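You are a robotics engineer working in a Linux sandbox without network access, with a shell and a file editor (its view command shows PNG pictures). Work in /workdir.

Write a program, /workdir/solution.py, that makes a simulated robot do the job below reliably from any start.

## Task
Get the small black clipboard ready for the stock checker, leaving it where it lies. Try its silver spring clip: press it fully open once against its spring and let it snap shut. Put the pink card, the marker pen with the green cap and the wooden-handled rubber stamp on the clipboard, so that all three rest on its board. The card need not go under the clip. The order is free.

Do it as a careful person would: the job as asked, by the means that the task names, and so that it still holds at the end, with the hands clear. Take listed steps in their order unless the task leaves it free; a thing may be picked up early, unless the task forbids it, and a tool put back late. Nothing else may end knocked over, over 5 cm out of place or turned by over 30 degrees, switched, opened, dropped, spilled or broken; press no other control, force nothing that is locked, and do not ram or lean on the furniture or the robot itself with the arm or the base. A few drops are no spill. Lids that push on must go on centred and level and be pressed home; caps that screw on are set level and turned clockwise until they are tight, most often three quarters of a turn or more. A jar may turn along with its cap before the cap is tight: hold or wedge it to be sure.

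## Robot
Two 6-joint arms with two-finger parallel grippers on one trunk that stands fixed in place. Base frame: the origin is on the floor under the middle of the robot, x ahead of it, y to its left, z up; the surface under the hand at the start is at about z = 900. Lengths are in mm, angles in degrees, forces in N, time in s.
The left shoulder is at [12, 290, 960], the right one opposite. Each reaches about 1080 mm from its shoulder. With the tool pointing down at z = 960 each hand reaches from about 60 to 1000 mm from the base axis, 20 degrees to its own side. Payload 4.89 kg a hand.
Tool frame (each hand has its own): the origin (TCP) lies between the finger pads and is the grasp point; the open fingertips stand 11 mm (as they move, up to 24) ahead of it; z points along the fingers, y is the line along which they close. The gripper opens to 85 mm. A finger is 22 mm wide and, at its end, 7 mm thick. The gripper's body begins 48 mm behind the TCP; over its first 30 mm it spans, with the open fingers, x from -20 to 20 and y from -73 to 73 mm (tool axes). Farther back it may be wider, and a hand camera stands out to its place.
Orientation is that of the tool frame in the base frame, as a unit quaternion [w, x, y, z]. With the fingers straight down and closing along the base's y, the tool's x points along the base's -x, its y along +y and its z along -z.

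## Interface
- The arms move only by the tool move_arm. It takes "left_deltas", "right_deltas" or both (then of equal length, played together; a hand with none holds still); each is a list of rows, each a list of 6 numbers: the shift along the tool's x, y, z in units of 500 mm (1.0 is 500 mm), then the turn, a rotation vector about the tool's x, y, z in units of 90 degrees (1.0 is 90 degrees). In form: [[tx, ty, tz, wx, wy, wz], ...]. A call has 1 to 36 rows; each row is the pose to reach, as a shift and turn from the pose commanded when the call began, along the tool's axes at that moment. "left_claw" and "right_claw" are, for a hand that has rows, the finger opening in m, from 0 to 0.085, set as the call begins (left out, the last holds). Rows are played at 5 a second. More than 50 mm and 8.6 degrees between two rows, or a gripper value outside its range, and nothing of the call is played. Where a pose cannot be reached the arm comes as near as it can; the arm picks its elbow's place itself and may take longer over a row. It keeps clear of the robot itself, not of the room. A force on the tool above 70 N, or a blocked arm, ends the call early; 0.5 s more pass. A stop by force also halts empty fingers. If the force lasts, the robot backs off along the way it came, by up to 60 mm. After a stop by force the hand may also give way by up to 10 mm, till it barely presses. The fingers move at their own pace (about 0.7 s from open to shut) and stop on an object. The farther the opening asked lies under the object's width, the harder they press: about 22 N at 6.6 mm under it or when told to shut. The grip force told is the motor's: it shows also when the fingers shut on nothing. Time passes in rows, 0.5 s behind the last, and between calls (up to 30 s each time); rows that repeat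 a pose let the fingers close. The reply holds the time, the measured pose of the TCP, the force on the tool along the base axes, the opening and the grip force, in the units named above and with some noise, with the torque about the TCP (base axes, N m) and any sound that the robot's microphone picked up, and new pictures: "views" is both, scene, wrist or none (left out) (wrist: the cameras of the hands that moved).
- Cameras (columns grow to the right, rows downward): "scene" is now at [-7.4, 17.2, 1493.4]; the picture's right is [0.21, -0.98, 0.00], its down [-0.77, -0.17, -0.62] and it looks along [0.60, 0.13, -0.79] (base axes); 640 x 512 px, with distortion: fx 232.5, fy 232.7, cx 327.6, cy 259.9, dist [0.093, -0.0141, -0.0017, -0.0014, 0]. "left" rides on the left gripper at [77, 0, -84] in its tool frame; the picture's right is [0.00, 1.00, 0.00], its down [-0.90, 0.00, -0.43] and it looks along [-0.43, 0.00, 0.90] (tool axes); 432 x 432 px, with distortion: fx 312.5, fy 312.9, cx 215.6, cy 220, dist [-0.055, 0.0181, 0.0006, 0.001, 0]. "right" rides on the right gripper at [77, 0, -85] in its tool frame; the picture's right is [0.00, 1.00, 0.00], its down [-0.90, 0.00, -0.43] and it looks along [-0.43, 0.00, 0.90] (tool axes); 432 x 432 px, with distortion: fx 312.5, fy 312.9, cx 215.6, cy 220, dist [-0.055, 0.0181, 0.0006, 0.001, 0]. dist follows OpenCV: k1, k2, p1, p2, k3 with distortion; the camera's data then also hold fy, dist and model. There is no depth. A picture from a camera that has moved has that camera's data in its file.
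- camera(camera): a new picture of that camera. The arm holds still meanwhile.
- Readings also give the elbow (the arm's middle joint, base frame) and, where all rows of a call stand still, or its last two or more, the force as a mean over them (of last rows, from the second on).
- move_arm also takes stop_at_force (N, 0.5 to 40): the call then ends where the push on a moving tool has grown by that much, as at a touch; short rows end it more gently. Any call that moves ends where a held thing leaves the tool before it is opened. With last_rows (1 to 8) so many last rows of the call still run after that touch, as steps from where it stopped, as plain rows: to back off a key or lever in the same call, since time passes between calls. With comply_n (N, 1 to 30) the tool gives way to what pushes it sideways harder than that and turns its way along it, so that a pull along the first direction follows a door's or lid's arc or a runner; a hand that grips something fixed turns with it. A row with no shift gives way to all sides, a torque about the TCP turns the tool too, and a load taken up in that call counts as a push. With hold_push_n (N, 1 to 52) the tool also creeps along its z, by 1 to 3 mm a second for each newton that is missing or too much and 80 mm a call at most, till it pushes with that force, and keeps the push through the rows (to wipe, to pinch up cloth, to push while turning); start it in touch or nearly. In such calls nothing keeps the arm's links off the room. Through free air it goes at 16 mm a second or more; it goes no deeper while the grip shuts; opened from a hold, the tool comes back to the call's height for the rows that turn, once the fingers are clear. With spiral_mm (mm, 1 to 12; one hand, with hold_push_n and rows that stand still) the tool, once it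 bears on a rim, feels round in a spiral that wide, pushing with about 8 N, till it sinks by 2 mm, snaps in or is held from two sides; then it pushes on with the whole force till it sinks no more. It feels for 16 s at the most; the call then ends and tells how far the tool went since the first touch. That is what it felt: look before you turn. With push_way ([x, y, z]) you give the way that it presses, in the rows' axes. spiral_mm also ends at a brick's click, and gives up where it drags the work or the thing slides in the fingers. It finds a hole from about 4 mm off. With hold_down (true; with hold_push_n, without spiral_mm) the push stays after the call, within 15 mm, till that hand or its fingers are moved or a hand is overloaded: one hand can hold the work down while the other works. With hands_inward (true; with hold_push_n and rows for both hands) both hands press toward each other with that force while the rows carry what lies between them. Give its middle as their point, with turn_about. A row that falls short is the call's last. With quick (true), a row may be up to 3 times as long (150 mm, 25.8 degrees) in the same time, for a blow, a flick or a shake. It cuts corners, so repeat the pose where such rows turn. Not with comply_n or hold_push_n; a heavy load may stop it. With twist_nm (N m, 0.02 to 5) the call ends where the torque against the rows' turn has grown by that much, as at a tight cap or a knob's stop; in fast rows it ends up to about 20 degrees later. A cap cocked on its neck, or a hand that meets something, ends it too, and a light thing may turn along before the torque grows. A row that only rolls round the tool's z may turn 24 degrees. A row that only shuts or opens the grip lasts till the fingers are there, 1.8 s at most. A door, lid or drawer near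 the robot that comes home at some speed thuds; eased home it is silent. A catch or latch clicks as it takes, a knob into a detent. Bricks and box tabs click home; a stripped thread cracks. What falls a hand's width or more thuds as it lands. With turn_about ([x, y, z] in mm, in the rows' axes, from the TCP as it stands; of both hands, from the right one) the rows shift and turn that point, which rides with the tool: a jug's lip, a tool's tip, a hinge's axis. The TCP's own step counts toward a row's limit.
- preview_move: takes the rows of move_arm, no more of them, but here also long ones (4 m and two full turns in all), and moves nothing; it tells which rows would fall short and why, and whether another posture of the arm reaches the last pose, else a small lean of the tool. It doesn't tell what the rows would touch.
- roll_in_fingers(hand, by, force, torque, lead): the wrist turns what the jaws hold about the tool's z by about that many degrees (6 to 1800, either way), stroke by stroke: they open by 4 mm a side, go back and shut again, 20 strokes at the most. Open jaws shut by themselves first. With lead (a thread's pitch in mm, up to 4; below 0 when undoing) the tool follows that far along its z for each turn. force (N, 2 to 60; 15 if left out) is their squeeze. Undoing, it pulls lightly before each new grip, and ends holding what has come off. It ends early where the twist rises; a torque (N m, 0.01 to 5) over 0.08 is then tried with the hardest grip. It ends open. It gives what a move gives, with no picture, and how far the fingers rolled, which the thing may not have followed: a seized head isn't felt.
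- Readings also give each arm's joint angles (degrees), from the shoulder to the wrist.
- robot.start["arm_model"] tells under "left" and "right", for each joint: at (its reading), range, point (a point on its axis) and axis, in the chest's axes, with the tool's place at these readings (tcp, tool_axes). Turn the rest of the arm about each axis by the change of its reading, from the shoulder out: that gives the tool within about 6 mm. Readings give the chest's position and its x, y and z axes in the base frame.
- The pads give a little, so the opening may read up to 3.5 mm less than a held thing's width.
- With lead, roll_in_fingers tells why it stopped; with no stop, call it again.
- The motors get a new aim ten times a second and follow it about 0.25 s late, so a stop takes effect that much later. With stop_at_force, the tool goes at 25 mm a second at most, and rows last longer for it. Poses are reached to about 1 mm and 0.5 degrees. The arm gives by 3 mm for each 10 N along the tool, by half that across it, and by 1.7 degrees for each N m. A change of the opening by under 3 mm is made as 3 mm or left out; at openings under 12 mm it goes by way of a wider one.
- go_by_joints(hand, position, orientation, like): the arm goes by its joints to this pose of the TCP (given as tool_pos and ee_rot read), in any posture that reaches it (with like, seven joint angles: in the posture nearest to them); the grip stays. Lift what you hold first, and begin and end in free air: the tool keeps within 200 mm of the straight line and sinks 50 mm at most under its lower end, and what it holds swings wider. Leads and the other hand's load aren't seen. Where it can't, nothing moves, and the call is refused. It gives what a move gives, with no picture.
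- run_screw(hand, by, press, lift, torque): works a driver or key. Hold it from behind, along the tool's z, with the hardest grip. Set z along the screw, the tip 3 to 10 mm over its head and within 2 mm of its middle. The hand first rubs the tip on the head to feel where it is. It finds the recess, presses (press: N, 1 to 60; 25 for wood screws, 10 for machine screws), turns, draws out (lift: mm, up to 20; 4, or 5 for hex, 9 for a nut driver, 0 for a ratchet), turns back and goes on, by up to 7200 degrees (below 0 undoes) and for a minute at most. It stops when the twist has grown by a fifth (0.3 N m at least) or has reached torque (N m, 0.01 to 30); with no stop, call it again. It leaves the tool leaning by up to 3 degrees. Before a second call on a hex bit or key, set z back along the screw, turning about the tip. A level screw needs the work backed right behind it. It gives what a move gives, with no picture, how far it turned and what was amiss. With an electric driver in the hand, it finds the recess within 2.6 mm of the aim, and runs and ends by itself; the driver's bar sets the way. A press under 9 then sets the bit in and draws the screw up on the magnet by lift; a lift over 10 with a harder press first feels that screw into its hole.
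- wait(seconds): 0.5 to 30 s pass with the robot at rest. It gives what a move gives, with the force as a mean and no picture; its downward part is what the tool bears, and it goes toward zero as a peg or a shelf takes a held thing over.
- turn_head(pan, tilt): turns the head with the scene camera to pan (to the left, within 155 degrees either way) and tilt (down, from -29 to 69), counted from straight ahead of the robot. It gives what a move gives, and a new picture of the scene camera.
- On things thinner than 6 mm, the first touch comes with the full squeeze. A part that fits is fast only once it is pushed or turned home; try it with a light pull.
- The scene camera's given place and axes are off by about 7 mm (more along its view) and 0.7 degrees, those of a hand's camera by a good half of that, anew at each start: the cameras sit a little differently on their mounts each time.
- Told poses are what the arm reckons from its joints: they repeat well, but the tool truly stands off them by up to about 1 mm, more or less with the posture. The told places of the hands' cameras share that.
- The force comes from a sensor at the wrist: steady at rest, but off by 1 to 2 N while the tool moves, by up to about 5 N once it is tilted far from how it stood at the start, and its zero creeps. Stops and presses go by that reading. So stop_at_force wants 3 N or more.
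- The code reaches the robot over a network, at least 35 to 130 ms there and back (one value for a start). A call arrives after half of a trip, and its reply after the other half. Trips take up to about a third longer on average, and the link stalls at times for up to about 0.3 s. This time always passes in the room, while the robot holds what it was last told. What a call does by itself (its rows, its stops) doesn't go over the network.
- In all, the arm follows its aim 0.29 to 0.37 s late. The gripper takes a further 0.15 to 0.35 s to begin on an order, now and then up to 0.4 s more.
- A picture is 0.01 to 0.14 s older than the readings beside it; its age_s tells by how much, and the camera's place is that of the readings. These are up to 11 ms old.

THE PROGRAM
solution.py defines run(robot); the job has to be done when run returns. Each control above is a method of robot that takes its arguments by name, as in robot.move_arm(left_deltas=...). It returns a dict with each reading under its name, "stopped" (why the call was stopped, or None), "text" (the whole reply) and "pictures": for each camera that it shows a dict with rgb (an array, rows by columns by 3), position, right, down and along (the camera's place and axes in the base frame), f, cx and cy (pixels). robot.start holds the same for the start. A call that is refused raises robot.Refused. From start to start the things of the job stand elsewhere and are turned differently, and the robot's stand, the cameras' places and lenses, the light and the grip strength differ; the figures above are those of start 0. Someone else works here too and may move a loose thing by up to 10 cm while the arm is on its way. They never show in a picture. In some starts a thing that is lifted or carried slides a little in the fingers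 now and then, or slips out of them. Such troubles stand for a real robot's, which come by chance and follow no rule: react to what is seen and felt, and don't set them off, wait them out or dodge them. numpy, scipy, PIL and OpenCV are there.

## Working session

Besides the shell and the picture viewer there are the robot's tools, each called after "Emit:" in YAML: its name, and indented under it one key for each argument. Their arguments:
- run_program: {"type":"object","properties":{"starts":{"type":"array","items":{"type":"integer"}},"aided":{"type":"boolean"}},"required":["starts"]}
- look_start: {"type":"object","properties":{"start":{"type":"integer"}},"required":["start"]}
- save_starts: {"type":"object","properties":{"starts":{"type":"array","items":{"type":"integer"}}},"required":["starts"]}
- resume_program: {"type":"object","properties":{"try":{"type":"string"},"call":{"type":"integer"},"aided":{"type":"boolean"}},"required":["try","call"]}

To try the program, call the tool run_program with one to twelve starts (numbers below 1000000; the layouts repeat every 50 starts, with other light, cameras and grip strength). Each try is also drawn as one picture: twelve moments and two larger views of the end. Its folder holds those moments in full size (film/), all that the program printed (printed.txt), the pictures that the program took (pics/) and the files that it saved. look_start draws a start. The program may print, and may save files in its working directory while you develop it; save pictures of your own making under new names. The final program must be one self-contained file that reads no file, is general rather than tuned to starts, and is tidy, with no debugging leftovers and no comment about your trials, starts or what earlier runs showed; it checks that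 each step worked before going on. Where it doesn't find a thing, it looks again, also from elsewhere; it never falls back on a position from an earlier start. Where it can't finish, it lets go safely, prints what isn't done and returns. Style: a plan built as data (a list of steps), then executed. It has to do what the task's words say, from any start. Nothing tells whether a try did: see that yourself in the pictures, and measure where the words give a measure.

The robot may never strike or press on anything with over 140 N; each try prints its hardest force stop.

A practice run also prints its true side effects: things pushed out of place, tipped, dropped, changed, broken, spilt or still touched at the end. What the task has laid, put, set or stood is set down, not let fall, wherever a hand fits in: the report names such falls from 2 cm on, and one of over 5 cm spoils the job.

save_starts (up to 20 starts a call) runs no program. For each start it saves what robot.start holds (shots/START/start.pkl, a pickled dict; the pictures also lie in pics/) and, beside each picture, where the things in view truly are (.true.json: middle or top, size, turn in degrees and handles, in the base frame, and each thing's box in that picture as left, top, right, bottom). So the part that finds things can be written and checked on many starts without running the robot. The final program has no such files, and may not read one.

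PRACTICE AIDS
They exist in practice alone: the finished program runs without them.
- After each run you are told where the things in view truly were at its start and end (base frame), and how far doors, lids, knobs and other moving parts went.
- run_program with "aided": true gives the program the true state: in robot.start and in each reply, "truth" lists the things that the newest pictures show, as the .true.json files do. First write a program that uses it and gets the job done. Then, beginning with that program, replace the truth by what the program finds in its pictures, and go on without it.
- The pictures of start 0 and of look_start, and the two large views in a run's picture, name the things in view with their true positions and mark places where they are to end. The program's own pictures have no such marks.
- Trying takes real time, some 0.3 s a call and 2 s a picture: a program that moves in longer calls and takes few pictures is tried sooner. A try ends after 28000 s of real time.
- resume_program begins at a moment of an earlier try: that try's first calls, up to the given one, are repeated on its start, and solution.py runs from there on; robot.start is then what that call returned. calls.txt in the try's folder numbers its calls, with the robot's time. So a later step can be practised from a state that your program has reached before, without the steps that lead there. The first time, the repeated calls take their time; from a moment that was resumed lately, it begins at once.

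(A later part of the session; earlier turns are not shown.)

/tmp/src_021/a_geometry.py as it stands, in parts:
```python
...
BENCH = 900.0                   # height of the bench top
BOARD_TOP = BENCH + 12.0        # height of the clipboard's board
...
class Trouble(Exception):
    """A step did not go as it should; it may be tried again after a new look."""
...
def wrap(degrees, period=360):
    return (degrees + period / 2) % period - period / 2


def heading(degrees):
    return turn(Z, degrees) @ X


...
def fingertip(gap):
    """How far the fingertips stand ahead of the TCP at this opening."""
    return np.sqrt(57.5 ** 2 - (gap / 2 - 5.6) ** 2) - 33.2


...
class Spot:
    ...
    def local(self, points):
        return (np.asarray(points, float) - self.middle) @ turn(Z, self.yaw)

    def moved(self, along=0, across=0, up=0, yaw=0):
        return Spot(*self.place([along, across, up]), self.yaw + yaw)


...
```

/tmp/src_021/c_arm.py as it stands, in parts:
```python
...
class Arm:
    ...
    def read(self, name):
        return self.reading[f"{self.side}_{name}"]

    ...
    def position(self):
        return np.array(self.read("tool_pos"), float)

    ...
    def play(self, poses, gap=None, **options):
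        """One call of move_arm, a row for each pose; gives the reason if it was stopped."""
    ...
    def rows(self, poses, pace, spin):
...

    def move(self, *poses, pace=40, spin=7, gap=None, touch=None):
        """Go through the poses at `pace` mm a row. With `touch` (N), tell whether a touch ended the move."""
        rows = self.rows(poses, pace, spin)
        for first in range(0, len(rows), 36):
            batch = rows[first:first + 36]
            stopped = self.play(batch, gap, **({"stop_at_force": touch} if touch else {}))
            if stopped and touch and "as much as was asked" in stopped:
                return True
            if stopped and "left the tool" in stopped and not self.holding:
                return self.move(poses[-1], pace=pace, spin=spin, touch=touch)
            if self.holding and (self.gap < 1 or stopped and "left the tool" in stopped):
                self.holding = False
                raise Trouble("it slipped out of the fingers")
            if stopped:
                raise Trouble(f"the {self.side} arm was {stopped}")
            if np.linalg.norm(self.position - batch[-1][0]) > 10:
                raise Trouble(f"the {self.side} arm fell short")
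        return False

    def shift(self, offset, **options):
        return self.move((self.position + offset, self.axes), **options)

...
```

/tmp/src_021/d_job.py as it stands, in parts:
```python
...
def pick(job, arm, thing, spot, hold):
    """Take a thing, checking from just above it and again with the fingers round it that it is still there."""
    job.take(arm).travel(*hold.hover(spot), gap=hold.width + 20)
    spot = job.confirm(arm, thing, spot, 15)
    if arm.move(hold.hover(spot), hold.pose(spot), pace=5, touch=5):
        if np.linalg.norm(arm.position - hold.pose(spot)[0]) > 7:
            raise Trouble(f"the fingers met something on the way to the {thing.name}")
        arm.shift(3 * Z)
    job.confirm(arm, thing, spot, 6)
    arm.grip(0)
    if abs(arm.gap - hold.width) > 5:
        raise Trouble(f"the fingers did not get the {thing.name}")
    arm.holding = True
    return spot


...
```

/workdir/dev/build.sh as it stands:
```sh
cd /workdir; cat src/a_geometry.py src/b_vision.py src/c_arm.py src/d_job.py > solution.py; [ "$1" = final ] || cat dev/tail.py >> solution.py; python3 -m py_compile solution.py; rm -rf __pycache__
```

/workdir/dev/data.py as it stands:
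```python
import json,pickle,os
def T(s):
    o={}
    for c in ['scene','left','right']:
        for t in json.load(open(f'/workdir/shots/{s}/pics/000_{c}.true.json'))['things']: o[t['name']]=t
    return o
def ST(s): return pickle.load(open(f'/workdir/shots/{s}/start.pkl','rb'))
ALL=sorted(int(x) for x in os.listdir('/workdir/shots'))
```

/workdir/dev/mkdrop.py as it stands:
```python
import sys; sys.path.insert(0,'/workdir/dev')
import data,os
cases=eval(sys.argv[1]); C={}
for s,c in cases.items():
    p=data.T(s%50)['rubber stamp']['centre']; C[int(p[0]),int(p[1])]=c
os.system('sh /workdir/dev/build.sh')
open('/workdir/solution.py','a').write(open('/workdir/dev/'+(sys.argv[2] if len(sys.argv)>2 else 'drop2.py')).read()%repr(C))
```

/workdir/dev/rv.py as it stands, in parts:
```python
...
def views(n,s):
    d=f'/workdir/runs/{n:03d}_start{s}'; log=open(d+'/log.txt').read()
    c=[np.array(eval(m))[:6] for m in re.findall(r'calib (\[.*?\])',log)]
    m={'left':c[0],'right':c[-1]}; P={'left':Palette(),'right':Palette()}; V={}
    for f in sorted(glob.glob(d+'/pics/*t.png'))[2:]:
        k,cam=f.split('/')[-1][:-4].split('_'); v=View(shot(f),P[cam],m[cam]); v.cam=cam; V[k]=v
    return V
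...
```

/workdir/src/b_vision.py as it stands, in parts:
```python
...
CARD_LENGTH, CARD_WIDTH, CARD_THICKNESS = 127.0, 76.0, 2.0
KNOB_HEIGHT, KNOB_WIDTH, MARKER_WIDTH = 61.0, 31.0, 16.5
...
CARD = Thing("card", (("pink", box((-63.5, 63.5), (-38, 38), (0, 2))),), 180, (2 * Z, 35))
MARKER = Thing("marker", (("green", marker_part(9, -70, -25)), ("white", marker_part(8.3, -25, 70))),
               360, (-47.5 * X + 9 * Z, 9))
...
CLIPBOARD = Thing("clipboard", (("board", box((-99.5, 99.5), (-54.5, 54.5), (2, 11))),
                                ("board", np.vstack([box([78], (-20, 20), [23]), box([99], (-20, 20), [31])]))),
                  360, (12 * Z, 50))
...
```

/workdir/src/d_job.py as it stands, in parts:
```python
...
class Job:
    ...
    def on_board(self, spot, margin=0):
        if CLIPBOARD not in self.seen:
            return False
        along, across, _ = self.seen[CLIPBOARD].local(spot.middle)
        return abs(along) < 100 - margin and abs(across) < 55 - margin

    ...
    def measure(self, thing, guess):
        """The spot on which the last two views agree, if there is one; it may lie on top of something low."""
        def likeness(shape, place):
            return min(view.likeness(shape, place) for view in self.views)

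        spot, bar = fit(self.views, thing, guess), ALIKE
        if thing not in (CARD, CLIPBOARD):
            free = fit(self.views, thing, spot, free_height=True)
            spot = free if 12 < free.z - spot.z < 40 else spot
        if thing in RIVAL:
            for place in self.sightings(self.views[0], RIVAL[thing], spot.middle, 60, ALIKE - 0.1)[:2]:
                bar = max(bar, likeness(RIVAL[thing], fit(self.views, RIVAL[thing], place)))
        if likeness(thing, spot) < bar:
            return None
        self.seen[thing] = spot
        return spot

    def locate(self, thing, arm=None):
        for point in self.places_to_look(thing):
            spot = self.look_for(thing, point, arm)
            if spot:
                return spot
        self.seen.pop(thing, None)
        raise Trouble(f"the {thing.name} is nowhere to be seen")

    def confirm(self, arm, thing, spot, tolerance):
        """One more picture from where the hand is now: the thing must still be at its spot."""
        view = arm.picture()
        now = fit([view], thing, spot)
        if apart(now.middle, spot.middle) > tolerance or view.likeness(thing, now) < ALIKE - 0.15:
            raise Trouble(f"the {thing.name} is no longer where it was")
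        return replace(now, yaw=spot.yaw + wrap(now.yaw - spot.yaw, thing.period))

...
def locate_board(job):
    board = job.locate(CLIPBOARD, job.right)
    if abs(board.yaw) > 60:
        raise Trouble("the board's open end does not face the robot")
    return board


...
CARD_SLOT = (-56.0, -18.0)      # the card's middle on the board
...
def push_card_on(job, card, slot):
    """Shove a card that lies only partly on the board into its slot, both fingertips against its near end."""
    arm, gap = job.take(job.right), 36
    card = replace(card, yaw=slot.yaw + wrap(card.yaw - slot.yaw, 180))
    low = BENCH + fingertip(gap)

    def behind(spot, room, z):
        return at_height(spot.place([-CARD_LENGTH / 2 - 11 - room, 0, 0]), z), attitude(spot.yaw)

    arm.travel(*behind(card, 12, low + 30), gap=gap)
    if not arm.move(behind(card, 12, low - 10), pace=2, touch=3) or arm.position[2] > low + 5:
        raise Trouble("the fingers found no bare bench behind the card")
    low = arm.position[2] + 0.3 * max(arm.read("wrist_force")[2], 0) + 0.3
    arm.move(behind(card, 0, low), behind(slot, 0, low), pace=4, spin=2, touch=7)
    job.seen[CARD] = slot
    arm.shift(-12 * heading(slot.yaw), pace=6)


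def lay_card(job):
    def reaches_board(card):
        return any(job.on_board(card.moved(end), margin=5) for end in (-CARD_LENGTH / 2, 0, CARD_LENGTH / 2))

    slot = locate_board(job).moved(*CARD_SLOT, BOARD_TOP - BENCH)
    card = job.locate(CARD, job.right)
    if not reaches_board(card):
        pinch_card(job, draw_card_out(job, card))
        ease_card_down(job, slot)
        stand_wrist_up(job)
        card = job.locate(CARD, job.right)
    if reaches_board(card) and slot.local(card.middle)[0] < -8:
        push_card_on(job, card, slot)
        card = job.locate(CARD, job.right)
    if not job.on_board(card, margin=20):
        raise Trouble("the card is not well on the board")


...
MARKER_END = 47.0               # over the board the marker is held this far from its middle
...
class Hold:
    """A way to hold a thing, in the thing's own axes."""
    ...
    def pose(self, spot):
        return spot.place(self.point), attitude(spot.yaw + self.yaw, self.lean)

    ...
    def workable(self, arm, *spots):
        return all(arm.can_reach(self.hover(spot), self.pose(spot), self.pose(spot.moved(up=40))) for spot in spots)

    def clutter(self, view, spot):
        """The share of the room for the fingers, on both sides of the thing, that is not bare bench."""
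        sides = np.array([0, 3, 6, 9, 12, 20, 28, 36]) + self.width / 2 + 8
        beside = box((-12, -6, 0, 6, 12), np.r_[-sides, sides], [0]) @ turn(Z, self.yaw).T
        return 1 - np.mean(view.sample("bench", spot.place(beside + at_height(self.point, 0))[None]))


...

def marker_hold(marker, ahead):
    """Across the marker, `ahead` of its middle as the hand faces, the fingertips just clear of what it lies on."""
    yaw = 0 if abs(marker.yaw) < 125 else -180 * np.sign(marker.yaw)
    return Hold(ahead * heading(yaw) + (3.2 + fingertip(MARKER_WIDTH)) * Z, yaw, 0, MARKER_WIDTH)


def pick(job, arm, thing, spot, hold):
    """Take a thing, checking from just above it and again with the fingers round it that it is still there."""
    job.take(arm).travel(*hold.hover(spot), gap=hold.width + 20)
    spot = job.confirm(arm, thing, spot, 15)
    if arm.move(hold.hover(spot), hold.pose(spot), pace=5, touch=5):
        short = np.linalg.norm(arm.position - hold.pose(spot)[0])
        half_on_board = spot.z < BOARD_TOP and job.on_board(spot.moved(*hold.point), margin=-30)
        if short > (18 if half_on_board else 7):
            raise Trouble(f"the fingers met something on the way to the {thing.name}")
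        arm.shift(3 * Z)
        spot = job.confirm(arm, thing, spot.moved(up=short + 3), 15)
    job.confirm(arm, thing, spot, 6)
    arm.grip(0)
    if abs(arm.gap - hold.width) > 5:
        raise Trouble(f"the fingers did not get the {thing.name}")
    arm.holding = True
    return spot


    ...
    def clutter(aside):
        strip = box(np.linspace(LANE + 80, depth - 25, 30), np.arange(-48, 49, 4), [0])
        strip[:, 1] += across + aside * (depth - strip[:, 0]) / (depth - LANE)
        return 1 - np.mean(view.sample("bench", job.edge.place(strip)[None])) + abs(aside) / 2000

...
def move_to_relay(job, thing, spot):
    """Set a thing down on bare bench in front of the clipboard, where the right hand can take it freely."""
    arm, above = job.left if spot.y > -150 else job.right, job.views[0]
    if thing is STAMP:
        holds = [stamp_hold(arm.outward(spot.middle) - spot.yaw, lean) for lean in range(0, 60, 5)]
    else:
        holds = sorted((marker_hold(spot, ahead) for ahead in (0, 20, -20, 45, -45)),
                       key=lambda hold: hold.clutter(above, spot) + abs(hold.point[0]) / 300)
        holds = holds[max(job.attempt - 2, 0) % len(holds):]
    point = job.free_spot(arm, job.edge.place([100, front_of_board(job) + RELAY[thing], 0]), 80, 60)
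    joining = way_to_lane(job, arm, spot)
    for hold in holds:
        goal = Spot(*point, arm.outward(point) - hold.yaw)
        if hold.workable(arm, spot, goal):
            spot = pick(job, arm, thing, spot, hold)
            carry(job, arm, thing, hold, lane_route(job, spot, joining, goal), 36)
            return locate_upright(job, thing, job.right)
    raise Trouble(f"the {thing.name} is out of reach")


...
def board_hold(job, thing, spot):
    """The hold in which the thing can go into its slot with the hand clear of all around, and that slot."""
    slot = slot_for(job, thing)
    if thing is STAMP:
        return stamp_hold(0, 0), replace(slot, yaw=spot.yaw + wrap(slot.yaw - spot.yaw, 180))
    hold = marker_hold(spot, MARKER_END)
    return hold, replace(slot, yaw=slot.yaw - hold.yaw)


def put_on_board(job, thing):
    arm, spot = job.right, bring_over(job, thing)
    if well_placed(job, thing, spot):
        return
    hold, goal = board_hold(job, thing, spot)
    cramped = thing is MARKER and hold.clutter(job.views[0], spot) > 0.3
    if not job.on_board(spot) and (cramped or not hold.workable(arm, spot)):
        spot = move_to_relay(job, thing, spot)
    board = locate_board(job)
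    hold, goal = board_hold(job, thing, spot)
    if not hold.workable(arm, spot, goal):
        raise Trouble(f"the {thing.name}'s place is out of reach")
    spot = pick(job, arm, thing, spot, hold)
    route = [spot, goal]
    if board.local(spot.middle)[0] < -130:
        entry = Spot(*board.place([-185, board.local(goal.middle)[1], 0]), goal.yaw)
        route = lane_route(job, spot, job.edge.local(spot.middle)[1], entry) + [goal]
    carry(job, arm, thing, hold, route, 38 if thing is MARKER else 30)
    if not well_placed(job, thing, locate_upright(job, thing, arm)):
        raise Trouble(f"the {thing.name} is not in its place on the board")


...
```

```bash
cd /workdir && python3 - <<'E'
def edit(p,pairs):
    s=open(p).read()
    for a,b in pairs:
        assert s.count(a)==1,(s.count(a),a); s=s.replace(a,b)
    open(p,'w').write(s)
edit('/workdir/src/c_arm.py',[
('def move(self, *poses, pace=40, spin=7, gap=None, touch=None):','def move(self, *poses, pace=40, spin=7, gap=None, touch=None, **options):'),
('''        rows = self.rows(poses, pace, spin)
''','''        rows = self.rows(poses, pace, spin)
        if touch:
            options["stop_at_force"] = touch
'''),
('self.play(batch, gap, **({"stop_at_force": touch} if touch else {}))','self.play(batch, gap, **options)'),
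('self.move(poses[-1], pace=pace, spin=spin, touch=touch)','self.move(poses[-1], pace=pace, spin=spin, touch=touch, **options)'),
])
edit('/workdir/src/d_job.py',[
('12 < free.z - spot.z < 40','7 < free.z - spot.z < 40'),
('''    low = arm.position[2] + 0.3 * max(arm.read("wrist_force")[2], 0) + 0.3
    arm.move(behind(card, 0, low), behind(slot, 0, low), pace=4, spin=2, touch=7)
    job.seen[CARD] = slot
    arm.shift(-12 * heading(slot.yaw), pace=6)
''','''    low = arm.position[2]
    arm.move(behind(card, 0, low), behind(slot, 0, low), pace=5, spin=2, hold_push_n=4)
    job.seen[CARD] = slot
    arm.move(behind(slot, 12, low + 4), pace=6)
'''),
('''    def reaches_board(card):
        return any(job.on_board(card.moved(end), margin=5) for end in (-CARD_LENGTH / 2, 0, CARD_LENGTH / 2))

    slot = locate_board(job).moved(*CARD_SLOT, BOARD_TOP - BENCH)
    card = job.locate(CARD, job.right)
    if not reaches_board(card):
''','''    slot = locate_board(job).moved(*CARD_SLOT, BOARD_TOP - BENCH)

    def lies_short(card):
        """With one end on the board, about in line with the slot but short of it."""
        return (slot.local(card.middle)[0] < -8 and abs(wrap(card.yaw - slot.yaw, 180)) < 35
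                and any(job.on_board(card.moved(end), margin=5) for end in (-CARD_LENGTH / 2, CARD_LENGTH / 2)))

    card = job.locate(CARD, job.right)
    if not job.on_board(card) and not lies_short(card):
'''),
('    if reaches_board(card) and slot.local(card.middle)[0] < -8:\n','    if lies_short(card):\n'),
('''def marker_hold(marker, ahead):
    """Across the marker, `ahead` of its middle as the hand faces, the fingertips just clear of what it lies on."""
    yaw = 0 if abs(marker.yaw) < 125 else -180 * np.sign(marker.yaw)
    return Hold(ahead * heading(yaw) + (3.2 + fingertip(MARKER_WIDTH)) * Z, yaw, 0, MARKER_WIDTH)
''','''def marker_hold(job, marker, ahead):
    """Across the marker, `ahead` of its middle as the hand faces, the fingertips just clear of what is below."""
    yaw = 0 if abs(marker.yaw) < 125 else -180 * np.sign(marker.yaw)
    point = ahead * heading(yaw)
    juts_out = job.on_board(marker, margin=-50) and not job.on_board(marker.moved(*point), margin=-28)
    below = BENCH - marker.z if juts_out else 0
    return Hold(point + (below + 3.2 + fingertip(MARKER_WIDTH)) * Z, yaw, 0, MARKER_WIDTH)
'''),
('(marker_hold(spot, ahead) for ahead in (0, 20, -20, 45, -45))','(marker_hold(job, spot, ahead) for ahead in (0, 20, -20, 52, -52))'),
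('    hold = marker_hold(spot, MARKER_END)\n','    hold = marker_hold(job, spot, MARKER_END)\n'),
('''    cramped = thing is MARKER and hold.clutter(job.views[0], spot) > 0.3
    if not job.on_board(spot) and (cramped or not hold.workable(arm, spot)):
''','''    cramped = thing is MARKER and hold.clutter(job.views[0], spot) > 0.3
    nearly_there = job.on_board(spot) and goal.local(spot.middle)[:2] @ heading(-goal.yaw)[:2] > -1e9
    if not nearly_there and (cramped or not hold.workable(arm, spot)):
'''),
('''        if short > (18 if half_on_board else 7):
            raise Trouble(f"the fingers met something on the way to the {thing.name}")
        arm.shift(3 * Z)
        spot = job.confirm(arm, thing, spot.moved(up=short + 3), 15)
''','''        if short > 7:
            raise Trouble(f"the fingers met something on the way to the {thing.name}")
        arm.shift(3 * Z)
'''),
('''        short = np.linalg.norm(arm.position - hold.pose(spot)[0])
        half_on_board = spot.z < BOARD_TOP and job.on_board(spot.moved(*hold.point), margin=-30)
        if short > 7:
''','''        if np.linalg.norm(arm.position - hold.pose(spot)[0]) > 7:
'''),
('job.on_board(spot) and goal.local(spot.middle)[:2] @ heading(-goal.yaw)[:2] > -1e9','job.on_board(spot) and job.seen[CLIPBOARD].local(spot.middle)[0] > -45'),
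])
E
for s in 25 28 29; do echo "=== $s"; sed -n '/stamp on the board: TEST/,/check the board$/p' runs/026_start$s/log.txt | grep -v -E 'lane|clipboard' | cut -c1-110 | head -24; done
```

```text
=== 25
## put the stamp on the board: TEST dropped
   261 measure stamp None [0.55, 0.3] 
   265 measure stamp None [0.5, 0.28] 
   271 measure fallen stamp (565.2,-207.7,900.0,167.5) [0.82, 0.8] 
   free [ 494.5 -208.3  900. ] [ 466.5 -220.3  900. ]
   276 confirm fallen stamp d [ 0.4 -0.6] 0.5 0.77 
   278 confirm fallen stamp d [-0.3 -0.2] 0.0 0.78 
     279 grip 0 [ 533.6 -200.5  927.7] 30.4 42.6
   ! 280 556.4 [] stopped in row 21 (right hand): the held thing left the tool; the commanded pose is now the 
## put the stamp on the board: it slipped out of the fingers
   286 measure stamp None [0.53, 0.36] 
   290 measure stamp None [0.51, 0.23] 
   294 measure stamp None [0.48, 0.12] 
   298 measure fallen stamp (498.6,-216.2,900.0,103.5) [0.83, 0.8] 
   free [ 494.6 -216.3  900. ] [ 566.6 -140.3  900. ]
   303 confirm fallen stamp d [-57.7 -29.9] -1.0 0.65 
## put the stamp on the board: the fallen stamp is no longer where it was
   311 measure stamp None [0.44, 0.31] 
   319 measure fallen stamp (442.9,-248.1,900.0,101.2) [0.81, 0.77] 
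   free [ 494.9 -247.7  900. ] [ 526.9 -215.7  900. ]
   324 confirm fallen stamp d [-1.   2.1] -0.8 0.72 
   326 confirm fallen stamp d [ 0.2 -1.2] 0.8 0.69 
     327 grip 0 [ 435.2 -213.6  927.4] 30.4 42.8
     332 grip 42 [ 521.  -224.   973.6] 42.8 0.0
=== 28
## put the stamp on the board: TEST dropped
   285 measure stamp None [0.52, 0.39] 
   291 measure fallen stamp (667.6,-258.2,900.0,166.2) [0.86, 0.89] 
   free [ 595.2 -256.9  900. ] [ 571.2 -268.9  900. ]
   296 confirm fallen stamp d [-0.1 -0.5] -0.2 0.86 
   298 confirm fallen stamp d [-0.5  0.1] 0.8 0.83 
     299 grip 0 [ 635.7 -251.3  927.6] 30.4 37.8
     304 grip 42 [ 564.3 -276.6  972.2] 42.8 0.0
   310 measure stamp (573.3,-268.2,900.0,-44.2) [0.96, 0.96] err(0.3,-1.2,0.0,-0.2)
   free [ 593.6 -347.9  900. ] [ 593.6 -371.9  900. ]
   315 confirm stamp d [0. 0.] 0.2 0.95 err(0.3,-1.2,0.0,0.0)
   317 confirm stamp d [0.4 0.1] 0.0 0.87 err(0.7,-1.1,0.0,0.0)
     318 grip 0 [ 573.9 -268.5  963.9] 30.9 37.8
     322 grip 43 [ 593.6 -371.4  964. ] 43.3 0.0
   328 measure stamp (592.8,-372.7,900.0,-56.8) [0.94, 0.94] err(-0.2,-0.7,0.0,-0.8)
   335 confirm stamp d [ 0.7 -1. ] 0.2 0.94 err(0.5,-1.8,0.0,-0.5)
   337 confirm stamp d [-0.4  0.7] 0.2 0.88 err(0.1,-1.1,0.0,-0.2)
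     338 grip 0 [ 593.8 -374.5  964.3] 31.3 38.0
     342 grip 43 [ 859.  -300.3  976.7] 42.8 0.0
   348 measure stamp (859.8,-297.6,912.0,78.8) [0.87, 0.87] err(-0.2,-0.6,0.0,0.8)
348 673.7 check the board
=== 29
## put the stamp on the board: TEST dropped
   269 measure stamp None [0.52, 0.29] 
   273 measure stamp None [0.48, 0.27] 
   277 measure fallen stamp (672.2,-220.0,900.0,167.5) [0.78, 0.82] 
   free [ 593. -220.  900.] [ 573. -228.  900.]
   282 confirm fallen stamp d [ 1.5 -0.3] 0.2 0.81 
   284 confirm fallen stamp d [ 0.7 -0.4] -0.2 0.8 
     285 grip 0 [ 641.6 -213.2  927.9] 30.5 22.4
     290 grip 42 [ 566.6 -235.4  970.1] 42.5 0.1
   296 measure stamp (574.5,-226.6,900.0,-40.2) [0.95, 0.96] err(0.5,-0.6,0.0,-0.2)
   free [ 593. -301.  900.] [ 593. -329.  900.]
   301 confirm stamp d [0.5 0.6] 0.8 0.95 err(1.0,-0.1,0.0,0.5)
   303 confirm stamp d [-0.4 -0. ] -0.8 0.89 err(0.6,-0.1,0.0,-0.2)
     304 grip 0 [ 575.1 -226.3  963.9] 30.7 23.2
     308 grip 43 [ 593.1 -328.6  964. ] 42.5 0.2
   314 measure stamp (592.6,-328.9,900.0,-52.2) [0.94, 0.93] err(0.6,-0.9,0.0,-1.2)
   321 confirm stamp d [1.  0.1] 1.5 0.93 err(1.6,-0.8,0.0,0.2)
   323 confirm stamp d [-0.3  0.4] -0.5 0.83 err(1.2,-0.4,0.0,-0.2)
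     324 grip 0 [ 594.4 -328.1  964.3] 31.2 23.3
     328 grip 43 [ 859.9 -250.1  976.7] 43.7 0.1
   334 measure stamp (859.8,-248.8,912.0,78.5) [0.86, 0.85] err(0.8,-0.8,0.0,0.5)
334 674.2 check the board
```

```bash
cd /workdir && python3 dev/mkdrop.py '{73:(-85,-95,None),76:(-50,-85,None),78:(None,-95,-60),77:(-70,-108,None),59:(None,-70,-10),61:(-20,-55,None)}' && python3 -m py_compile solution.py; rm -rf __pycache__
```

```text
(no output)
```

Emit:
run_program:
  starts: [73,76,78,77,59,61]
  aided: true

```text
start 73: the program ran to its end; ended at 520 s after 265 calls; force stops 0; side effects: none; picture: runs/028_start73/film.png
truly, at the start (base frame, mm): small clipboard clip middle [909.0, -241.0, 920.0], turned to -0.0 degrees (shut 0.0, open 25.0); index card middle [552.0, -302.0, 901.0], turned 29.0 degrees; small clipboard middle [835.0, -225.0, 909.0], turned -102.0 degrees; marker pen middle [680.0, 277.0, 908.0], turned 0.0 degrees; rubber stamp middle [817.0, 152.0, 939.0], turned 58.0 degrees; sachet middle [614.0, 136.0, 908.0]; sachet middle [644.0, 26.0, 908.0]; marker cap middle [680.0, 222.0, 910.0], turned 0.0 degrees; label roll middle [738.0, 60.0, 937.0], turned -80.0 degrees; white label roll middle [757.0, -453.0, 958.0], turned -90.0 degrees; white label roll middle [793.0, -369.0, 958.0], turned -90.0 degrees; low open carton middle [780.0, -412.0, 952.0], turned -107.0 degrees; label roll middle [828.0, 5.0, 929.0], turned -20.0 degrees; handwritten note middle [605.0, -615.0, 900.0], its own corners [[569.0, -541.0, 901.0], [542.0, -668.0, 900.0], [640.0, -689.0, 900.0], [667.0, -562.0, 900.0]], 100% lying open; label roll middle [815.0, -105.0, 929.0], turned -70.0 degrees; wad of clear bags middle [940.0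, 3.0, 963.0]
truly, at the end (base frame, mm): small clipboard clip middle [909.0, -241.0, 920.0], turned to -0.0 degrees (shut 0.0, open 25.0); index card middle [777.0, -231.0, 913.0], turned -12.0 degrees; small clipboard middle [835.0, -225.0, 909.0], turned -102.0 degrees; marker pen middle [821.0, -188.0, 920.0], turned -102.0 degrees; rubber stamp middle [859.0, -251.0, 951.0], turned 78.0 degrees; handwritten note middle [605.0, -615.0, 900.0], its own corners [[569.0, -541.0, 901.0], [542.0, -668.0, 900.0], [640.0, -689.0, 900.0], [667.0, -562.0, 900.0]], 100% lying open; marker cap middle [552.0, 750.0, 910.0], turned -90.0 degrees; white label roll middle [757.0, -453.0, 958.0], turned -90.0 degrees; marker pen middle [607.0, 750.0, 908.0], turned -90.0 degrees; low open carton middle [780.0, -412.0, 952.0], turned -107.0 degrees
truly, parts that move: small clipboard clip turns from 0 (shut) to 25 (open) degrees: -0 at the start, -0 to -0 on the way, -0 at the end; tape gun pressure roller turns from 0 (shut) to 360 (open) degrees: -0 at the start, -0 to -0 on the way, -0 at the end
lay the card on the board: it slipped out of the fingers
put the marker on the board: it slipped out of the fingers
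Not done: the clip has not been tried

start 76: the program ran to its end; ended at 539 s after 284 calls; force stops 0; side effects: fragile roll was pushed out of place; picture: runs/028_start76/film.png
truly, at the start (base frame, mm): small clipboard clip middle [859.0, -291.0, 920.0], turned to -0.0 degrees (shut 0.0, open 25.0); index card middle [563.0, -214.0, 901.0], turned -133.0 degrees; small clipboard middle [785.0, -275.0, 909.0], turned -102.0 degrees; marker pen middle [630.0, 227.0, 908.0], turned 0.0 degrees; rubber stamp middle [667.0, 383.0, 939.0], turned 149.0 degrees; sachet middle [564.0, 86.0, 908.0]; marker cap middle [630.0, 172.0, 910.0], turned 0.0 degrees; label roll middle [688.0, 10.0, 937.0], turned -80.0 degrees; sachet middle [594.0, -24.0, 908.0]; label roll middle [778.0, -45.0, 929.0], turned -20.0 degrees; label roll middle [765.0, -155.0, 929.0], turned -70.0 degrees; white label roll middle [743.0, -419.0, 958.0], turned -90.0 degrees; low open carton middle [730.0, -462.0, 952.0], turned -107.0 degrees; white label roll middle [707.0, -503.0, 958.0], turned -90.0 degrees; wad of clear bags middle [890.0, -47.0, 963.0]
truly, at the end (base frame, mm): small clipboard clip middle [859.0, -291.0, 920.0], turned to -0.0 degrees (shut 0.0, open 25.0); index card middle [719.0, -274.0, 913.0], turned 169.0 degrees; small clipboard middle [785.0, -275.0, 909.0], turned -102.0 degrees; marker pen middle [772.0, -233.0, 921.0], turned -102.0 degrees; rubber stamp middle [805.0, -299.0, 951.0], turned 78.0 degrees; marker cap middle [502.0, 700.0, 910.0], turned -90.0 degrees; handwritten note middle [555.0, -665.0, 900.0], its own corners [[519.0, -591.0, 901.0], [492.0, -718.0, 900.0], [590.0, -739.0, 900.0], [617.0, -612.0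, 900.0]], 100% lying open; white label roll middle [707.0, -503.0, 958.0], turned -90.0 degrees; marker pen middle [557.0, 700.0, 908.0], turned -90.0 degrees; low open carton middle [730.0, -462.0, 952.0], turned -107.0 degrees; white label roll middle [743.0, -419.0, 958.0], turned -90.0 degrees
truly, parts that move: small clipboard clip turns from 0 (shut) to 25 (open) degrees: -0 at the start, -0 to -0 on the way, -0 at the end; tape gun pressure roller turns from 0 (shut) to 360 (open) degrees: -0 at the start, -0 to -0 on the way, -0 at the end
lay the card on the board: TEST dropped
put the marker on the board: TEST dropped
put the marker on the board: the marker is no longer where it was
put the marker on the board: the marker is no longer where it was
Not done: the clip has not been tried

start 78: the program ran to its end; ended at 599 s after 336 calls; force stops 0; side effects: none; picture: runs/028_start78/film.png
truly, at the start (base frame, mm): small clipboard clip middle [909.0, -291.0, 920.0], turned to -0.0 degrees (shut 0.0, open 25.0); index card middle [567.0, -221.0, 901.0], turned -57.0 degrees; small clipboard middle [835.0, -275.0, 909.0], turned -102.0 degrees; marker pen middle [680.0, 227.0, 908.0], turned 0.0 degrees; rubber stamp middle [856.0, 111.0, 939.0], turned -103.0 degrees; white label roll middle [793.0, -419.0, 958.0], turned -90.0 degrees; white label roll middle [757.0, -503.0, 958.0], turned -90.0 degrees; low open carton middle [780.0, -462.0, 952.0], turned -107.0 degrees; sachet middle [614.0, 86.0, 908.0]; marker cap middle [680.0, 172.0, 910.0], turned 0.0 degrees; label roll middle [815.0, -155.0, 929.0], turned -70.0 degrees; sachet middle [644.0, -24.0, 908.0]; label roll middle [738.0, 10.0, 937.0], turned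 -80.0 degrees; handwritten note middle [605.0, -665.0, 900.0], its own corners [[569.0, -591.0, 901.0], [542.0, -718.0, 900.0], [640.0, -739.0, 900.0], [667.0, -612.0, 900.0]], 100% lying open; label roll middle [828.0, -45.0, 929.0], turned -20.0 degrees
truly, at the end (base frame, mm): small clipboard clip middle [909.0, -291.0, 920.0], turned to -0.0 degrees (shut 0.0, open 25.0); index card middle [776.0, -281.0, 913.0], turned -12.0 degrees; small clipboard middle [835.0, -275.0, 909.0], turned -102.0 degrees; marker pen middle [763.0, -198.0, 919.0], turned 64.0 degrees; rubber stamp middle [858.0, -301.0, 951.0], turned -105.0 degrees; marker cap middle [552.0, 700.0, 910.0], turned -90.0 degrees; handwritten note middle [605.0, -665.0, 900.0], its own corners [[569.0, -591.0, 901.0], [542.0, -718.0, 900.0], [640.0, -739.0, 900.0], [667.0, -612.0, 900.0]], 100% lying open; marker pen middle [607.0, 700.0, 908.0], turned -90.0 degrees; white label roll middle [757.0, -503.0, 958.0], turned -90.0 degrees; low open carton middle [780.0, -462.0, 952.0], turned -107.0 degrees; white label roll middle [793.0, -419.0, 958.0], turned -90.0 degrees
truly, parts that move: small clipboard clip turns from 0 (shut) to 25 (open) degrees: -0 at the start, -0 to -0 on the way, -0 at the end; tape gun pressure roller turns from 0 (shut) to 360 (open) degrees: -0 at the start, -0 to -0 on the way, -0 at the end
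put the marker on the board: TEST dropped
put the marker on the board: the marker is no longer where it was
put the marker on the board: the marker is no longer where it was
put the marker on the board: the fingers met something on the way to the marker
put the marker on the board: the fingers met something on the way to the marker
put the marker on the board: the fingers met something on the way to the marker
put the stamp on the board: TEST dropped
check the board: the marker is no longer where it was
check the board: the marker is no longer where it was
check the board: the marker is no longer where it was
Not done: the marker is not on the board; the clip has not been tried

start 77: the program ran to its end; ended at 602 s after 305 calls; force stops 0; side effects: none; picture: runs/028_start77/film.png
truly, at the start (base frame, mm): small clipboard clip middle [859.0, -191.0, 920.0], turned to -0.0 degrees (shut 0.0, open 25.0); index card middle [593.0, -88.0, 901.0], turned -125.0 degrees; small clipboard middle [785.0, -175.0, 909.0], turned -102.0 degrees; marker pen middle [630.0, 327.0, 908.0], turned 0.0 degrees; rubber stamp middle [755.0, 427.0, 939.0], turned -173.0 degrees; sachet middle [564.0, 186.0, 908.0]; label roll middle [688.0, 110.0, 937.0], turned -80.0 degrees; sachet middle [594.0, 76.0, 908.0]; marker cap middle [630.0, 272.0, 910.0], turned 0.0 degrees; handwritten note middle [555.0, -565.0, 900.0], its own corners [[520.0, -491.0, 901.0], [493.0, -618.0, 900.0], [590.0, -639.0, 900.0], [617.0, -512.0, 900.0]], 100% lying open; label roll middle [778.0, 55.0, 929.0], turned -20.0 degrees; label roll middle [765.0, -55.0, 929.0], turned -70.0 degrees; wad of clear bags middle [890.0, 53.0, 963.0]
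truly, at the end (base frame, mm): small clipboard clip middle [859.0, -191.0, 920.0], turned to -0.0 degrees (shut 0.0, open 25.0); index card middle [726.0, -177.0, 913.0], turned 168.0 degrees; small clipboard middle [785.0, -175.0, 909.0], turned -102.0 degrees; marker pen middle [772.0, -135.0, 920.0], turned 78.0 degrees; rubber stamp middle [805.0, -196.0, 951.0], turned 78.0 degrees; handwritten note middle [555.0, -565.0, 900.0], its own corners [[520.0, -491.0, 901.0], [493.0, -618.0, 900.0], [590.0, -639.0, 900.0], [617.0, -512.0, 900.0]], 100% lying open; white label roll middle [707.0, -403.0, 958.0], turned -90.0 degrees; low open carton middle [730.0, -362.0, 952.0], turned -107.0 degrees; marker cap middle [502.0, 800.0, 910.0], turned -90.0 degrees; sachet middle [564.0, 186.0, 908.0]; white label roll middle [743.0, -319.0, 958.0], turned -90.0 degrees; marker pen middle [557.0, 800.0, 908.0], turned -90.0 degrees
truly, parts that move: small clipboard clip turns from 0 (shut) to 25 (open) degrees: -0 at the start, -0 to -0 on the way, -0 at the end; tape gun pressure roller turns from 0 (shut) to 360 (open) degrees: -0 at the start, -0 to -0 on the way, -0 at the end
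lay the card on the board: the card is no longer where it was
lay the card on the board: TEST dropped
bring the stamp over: it slipped out of the fingers
bring the stamp over: it slipped out of the fingers
put the marker on the board: TEST dropped
put the marker on the board: it slipped out of the fingers
Not done: the clip has not been tried

start 59: the program ran to its end; ended at 511 s after 256 calls; force stops 0; side effects: none; picture: runs/028_start59/film.png
truly, at the start (base frame, mm): small clipboard clip middle [909.0, -241.0, 920.0], turned to -0.0 degrees (shut 0.0, open 25.0); index card middle [635.0, -135.0, 901.0], turned -108.0 degrees; small clipboard middle [835.0, -225.0, 909.0], turned -102.0 degrees; marker pen middle [680.0, 277.0, 908.0], turned 0.0 degrees; rubber stamp middle [1031.0, 344.0, 939.0], turned 169.0 degrees; sachet middle [614.0, 136.0, 908.0]; marker cap middle [680.0, 222.0, 910.0], turned 0.0 degrees; sachet middle [644.0, 26.0, 908.0]; label roll middle [738.0, 60.0, 937.0], turned -80.0 degrees; label roll middle [828.0, 5.0, 929.0], turned -20.0 degrees; handwritten note middle [605.0, -615.0, 900.0], its own corners [[570.0, -541.0, 901.0], [543.0, -668.0, 900.0], [640.0, -689.0, 900.0], [667.0, -562.0, 900.0]], 100% lying open; label roll middle [815.0, -105.0, 929.0], turned -70.0 degrees
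truly, at the end (base frame, mm): small clipboard clip middle [909.0, -241.0, 920.0], turned to -0.0 degrees (shut 0.0, open 25.0); index card middle [776.0, -230.0, 913.0], turned 168.0 degrees; small clipboard middle [835.0, -225.0, 909.0], turned -102.0 degrees; marker pen middle [822.0, -188.0, 920.0], turned -102.0 degrees; rubber stamp middle [857.0, -251.0, 951.0], turned 78.0 degrees; handwritten note middle [605.0, -615.0, 900.0], its own corners [[570.0, -541.0, 901.0], [543.0, -668.0, 900.0], [640.0, -689.0, 900.0], [667.0, -562.0, 900.0]], 100% lying open; marker cap middle [552.0, 750.0, 910.0], turned -90.0 degrees; white label roll middle [757.0, -453.0, 958.0], turned -90.0 degrees; marker pen middle [607.0, 750.0, 908.0], turned -90.0 degrees; low open carton middle [780.0, -412.0, 952.0], turned -107.0 degrees
truly, parts that move: small clipboard clip turns from 0 (shut) to 25 (open) degrees: -0 at the start, -0 to -0 on the way, -0 at the end; tape gun pressure roller turns from 0 (shut) to 360 (open) degrees: -0 at the start, -0 to -0 on the way, -0 at the end; tape gun tape roll turns from 0 (shut) to 360 (open) degrees: 0.1 at the start, 0.1 to 0.1 on the way, 0.1 at the end
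put the marker on the board: TEST dropped
put the stamp on the board: TEST dropped
Not done: the clip has not been tried

start 61: the program ran to its end; ended at 573 s after 288 calls; force stops 0; side effects: none; picture: runs/028_start61/film.png
truly, at the start (base frame, mm): small clipboard clip middle [909.0, -241.0, 920.0], turned to -0.0 degrees (shut 0.0, open 25.0); index card middle [582.0, -372.0, 901.0], turned -89.0 degrees; small clipboard middle [835.0, -225.0, 909.0], turned -102.0 degrees; marker pen middle [680.0, 277.0, 908.0], turned 0.0 degrees; rubber stamp middle [896.0, 439.0, 939.0], turned -129.0 degrees; sachet middle [614.0, 136.0, 908.0]; marker cap middle [680.0, 222.0, 910.0], turned 0.0 degrees; sachet middle [644.0, 26.0, 908.0]; label roll middle [738.0, 60.0, 937.0], turned -80.0 degrees; white label roll middle [793.0, -369.0, 958.0], turned -90.0 degrees; label roll middle [815.0, -105.0, 929.0], turned -70.0 degrees; white label roll middle [757.0, -453.0, 958.0], turned -90.0 degrees; low open carton middle [780.0, -412.0, 952.0], turned -107.0 degrees; label roll middle [828.0, 5.0, 929.0], turned -20.0 degrees
truly, at the end (base frame, mm): small clipboard clip middle [909.0, -241.0, 920.0], turned to -0.0 degrees (shut 0.0, open 25.0); index card middle [774.0, -230.0, 913.0], turned 168.0 degrees; small clipboard middle [835.0, -225.0, 909.0], turned -102.0 degrees; marker pen middle [823.0, -190.0, 920.0], turned -103.0 degrees; rubber stamp middle [858.0, -252.0, 951.0], turned -103.0 degrees; handwritten note middle [605.0, -615.0, 900.0], its own corners [[569.0, -541.0, 901.0], [542.0, -668.0, 900.0], [640.0, -689.0, 900.0], [667.0, -562.0, 900.0]], 100% lying open; marker cap middle [552.0, 750.0,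 910.0], turned -90.0 degrees; white label roll middle [757.0, -453.0, 958.0], turned -90.0 degrees; marker pen middle [607.0, 750.0, 908.0], turned -90.0 degrees; low open carton middle [780.0, -412.0, 952.0], turned -107.0 degrees
truly, parts that move: small clipboard clip turns from 0 (shut) to 25 (open) degrees: -0 at the start, -0 to -0 on the way, -0 at the end; tape gun pressure roller turns from 0 (shut) to 360 (open) degrees: -0 at the start, -0 to -0 on the way, -0 at the end; tape gun tape roll turns from 0 (shut) to 360 (open) degrees: 0.1 at the start, 0.1 to 0.1 on the way, 0.1 at the end
lay the card on the board: the card is no longer where it was
lay the card on the board: TEST dropped
put the marker on the board: TEST dropped
Not done: the clip has not been tried
```

```bash
cd /workdir && ls && wc -l src/*.py && cat runs/028_start76/log.txt | tail -80
```

```text
dev
pics
runs
shots
solution.py
src
start0
view
   95 src/a_geometry.py
  241 src/b_vision.py
  165 src/c_arm.py
  674 src/d_job.py
 1175 total
143 280.1 put the marker on the board
   148 measure marker (629.2,221.2,900.0,90.0) [0.85, 0.81] err(-0.8,1.5,0.0,0.0)
   clutter 0 0.0
   clutter 20 0.0
   clutter -20 0.0
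   clutter 52 0.0
   clutter -52 0.0
   free [ 540.4 -193.8  900. ] [ 540.4 -193.8  900. ]
   lane aside 0
   153 confirm marker d [0.5 0.8] 0.0 0.89 err(-0.3,2.3,0.0,0.0)
   155 confirm marker d [-0.2  0.5] 0.0 0.81 err(-0.6,2.8,0.0,0.0)
     156 grip 0 [629.9 222.  926.9] 16.8 40.7
     160 grip 29 [ 540.9 -193.7  927.2] 29.0 0.0
   167 measure marker (538.0,-192.6,900.0,-52.2) [0.88, 0.91] err(-0.6,-0.4,0.0,0.2)
   clutter 47 0.0
   171 measure clipboard (783.2,-274.3,900.0,-12.5) [0.99, 0.98] err(-1.8,0.7,0.0,-0.5)
   174 confirm marker d [0.8 1. ] 0.0 0.93 err(0.2,0.5,0.0,0.2)
   176 confirm marker d [ 0.4 -0. ] 0.2 0.94 err(0.6,0.5,0.0,0.5)
     177 grip 0 [ 567.4 -228.8  927.2] 16.8 40.6
     179 grip 31 [ 754.2 -230.7  965.8] 31.4 0.0
## put the marker on the board: TEST dropped
   185 measure marker (703.2,-231.5,912.0,-3.8) [0.93, 0.82] err(-0.5,1.1,3.0,-0.6)
   clutter 47 0.99
   clutter 0 0.97
   clutter 20 1.0
   clutter -20 0.69
   clutter 52 0.99
   clutter -52 0.17
   free [ 540.4 -193.9  900. ] [ 540.4 -193.9  900. ]
   lane aside 150
   192 confirm marker d [ 7.5 -0.7] 0.2 0.8 err(7.0,0.4,3.0,-0.4)
   194 confirm marker d [-11.   18.4] 9.2 0.43 err(0.0,4.5,3.0,3.6)
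## put the marker on the board: the marker is no longer where it was
   200 measure marker (699.5,-216.4,912.0,2.0) [0.89, 0.76] err(-0.2,0.9,3.0,-0.1)
   clutter 47 0.99
   clutter 0 0.98
   clutter 20 1.0
   clutter -20 0.74
   clutter 52 0.99
   clutter -52 0.15
   free [ 540.4 -193.9  900. ] [ 540.4 -193.9  900. ]
   lane aside 150
   207 confirm marker d [ 6.3 -0.1] 0.2 0.78 err(6.1,0.8,3.0,0.1)
   209 confirm marker d [2.  0.2] -0.2 0.2 err(8.1,1.0,3.0,-0.1)
## put the marker on the board: the marker is no longer where it was
   215 measure marker (700.3,-216.5,912.0,2.0) [0.87, 0.84] err(0.5,0.7,3.0,-0.1)
   clutter 47 0.99
   clutter 0 0.99
   clutter 20 1.0
   clutter -20 0.72
   clutter 52 0.98
   clutter -52 0.17
   free [ 540.4 -193.9  900. ] [ 540.4 -193.9  900. ]
   lane aside 150
   222 confirm marker d [1. 0.] 0.2 0.8 err(1.5,0.8,3.0,0.1)
   224 confirm marker d [4.  0.5] 0.2 0.67 err(5.5,1.2,3.0,0.4)
     225 grip 0 [ 681.3 -216.8  939.5] 16.8 41.1
     229 grip 29 [ 522.2 -202.5  929.5] 28.4 0.0
   235 measure marker (538.4,-191.7,900.0,25.0) [0.91, 0.89] err(-0.0,1.3,3.0,0.3)
   239 measure clipboard (783.1,-274.1,900.0,-12.5) [0.99, 0.99] err(-1.9,0.9,0.0,-0.5)
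   242 confirm marker d [-0.7  0.2] 0.0 0.96 err(-0.7,1.6,3.0,0.3)
   244 confirm marker d [-0.3  0.1] 0.0 0.95 err(-1.0,1.7,3.0,0.3)
     245 grip 0 [ 580.7 -170.9  926.8] 16.5 41.0
     249 grip 28 [ 811.3 -241.5  939. ] 28.7 0.0
   255 measure marker (765.2,-230.8,912.0,-13.0) [0.95, 0.87] err(0.3,0.5,3.0,0.8)
255 485.2 put the stamp on the board
   259 measure stamp (539.6,-347.3,900.0,-85.5) [0.91, 0.9] err(-1.4,0.7,0.0,-0.5)
   263 measure clipboard (783.1,-274.5,900.0,-12.2) [0.99, 0.99] err(-1.9,0.5,0.0,-0.2)
   266 confirm stamp d [ 0.8 -0.2] -0.5 0.92 err(-0.6,0.5,0.0,-1.0)
   268 confirm stamp d [ 0.  -0.2] -0.2 0.81 err(-0.6,0.2,0.0,-1.2)
     269 grip 0 [ 540.3 -347.4  964.3] 31.4 40.4
     273 grip 43 [ 805.1 -297.7  976. ] 43.9 0.0
   279 measure stamp (803.4,-297.9,912.0,78.8) [0.9, 0.83] err(-1.6,1.1,0.0,0.8)
279 530.0 check the board
   283 measure clipboard (783.1,-274.5,900.0,-12.5) [0.9, 0.89] err(-1.9,0.5,0.0,-0.5)
   283 measure card (717.5,-272.7,912.0,-11.8) [0.89, 0.91] err(-1.5,1.3,0.0,-0.8)
   283 measure marker (764.4,-230.1,912.0,-13.0) [0.95, 0.88] err(-0.5,1.2,3.0,0.8)
   283 measure stamp (803.7,-298.5,912.0,78.0) [0.89, 0.8] err(-1.3,0.5,0.0,0.0)
## Not done: the clip has not been tried
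end 284 539.2 cpu 12
```

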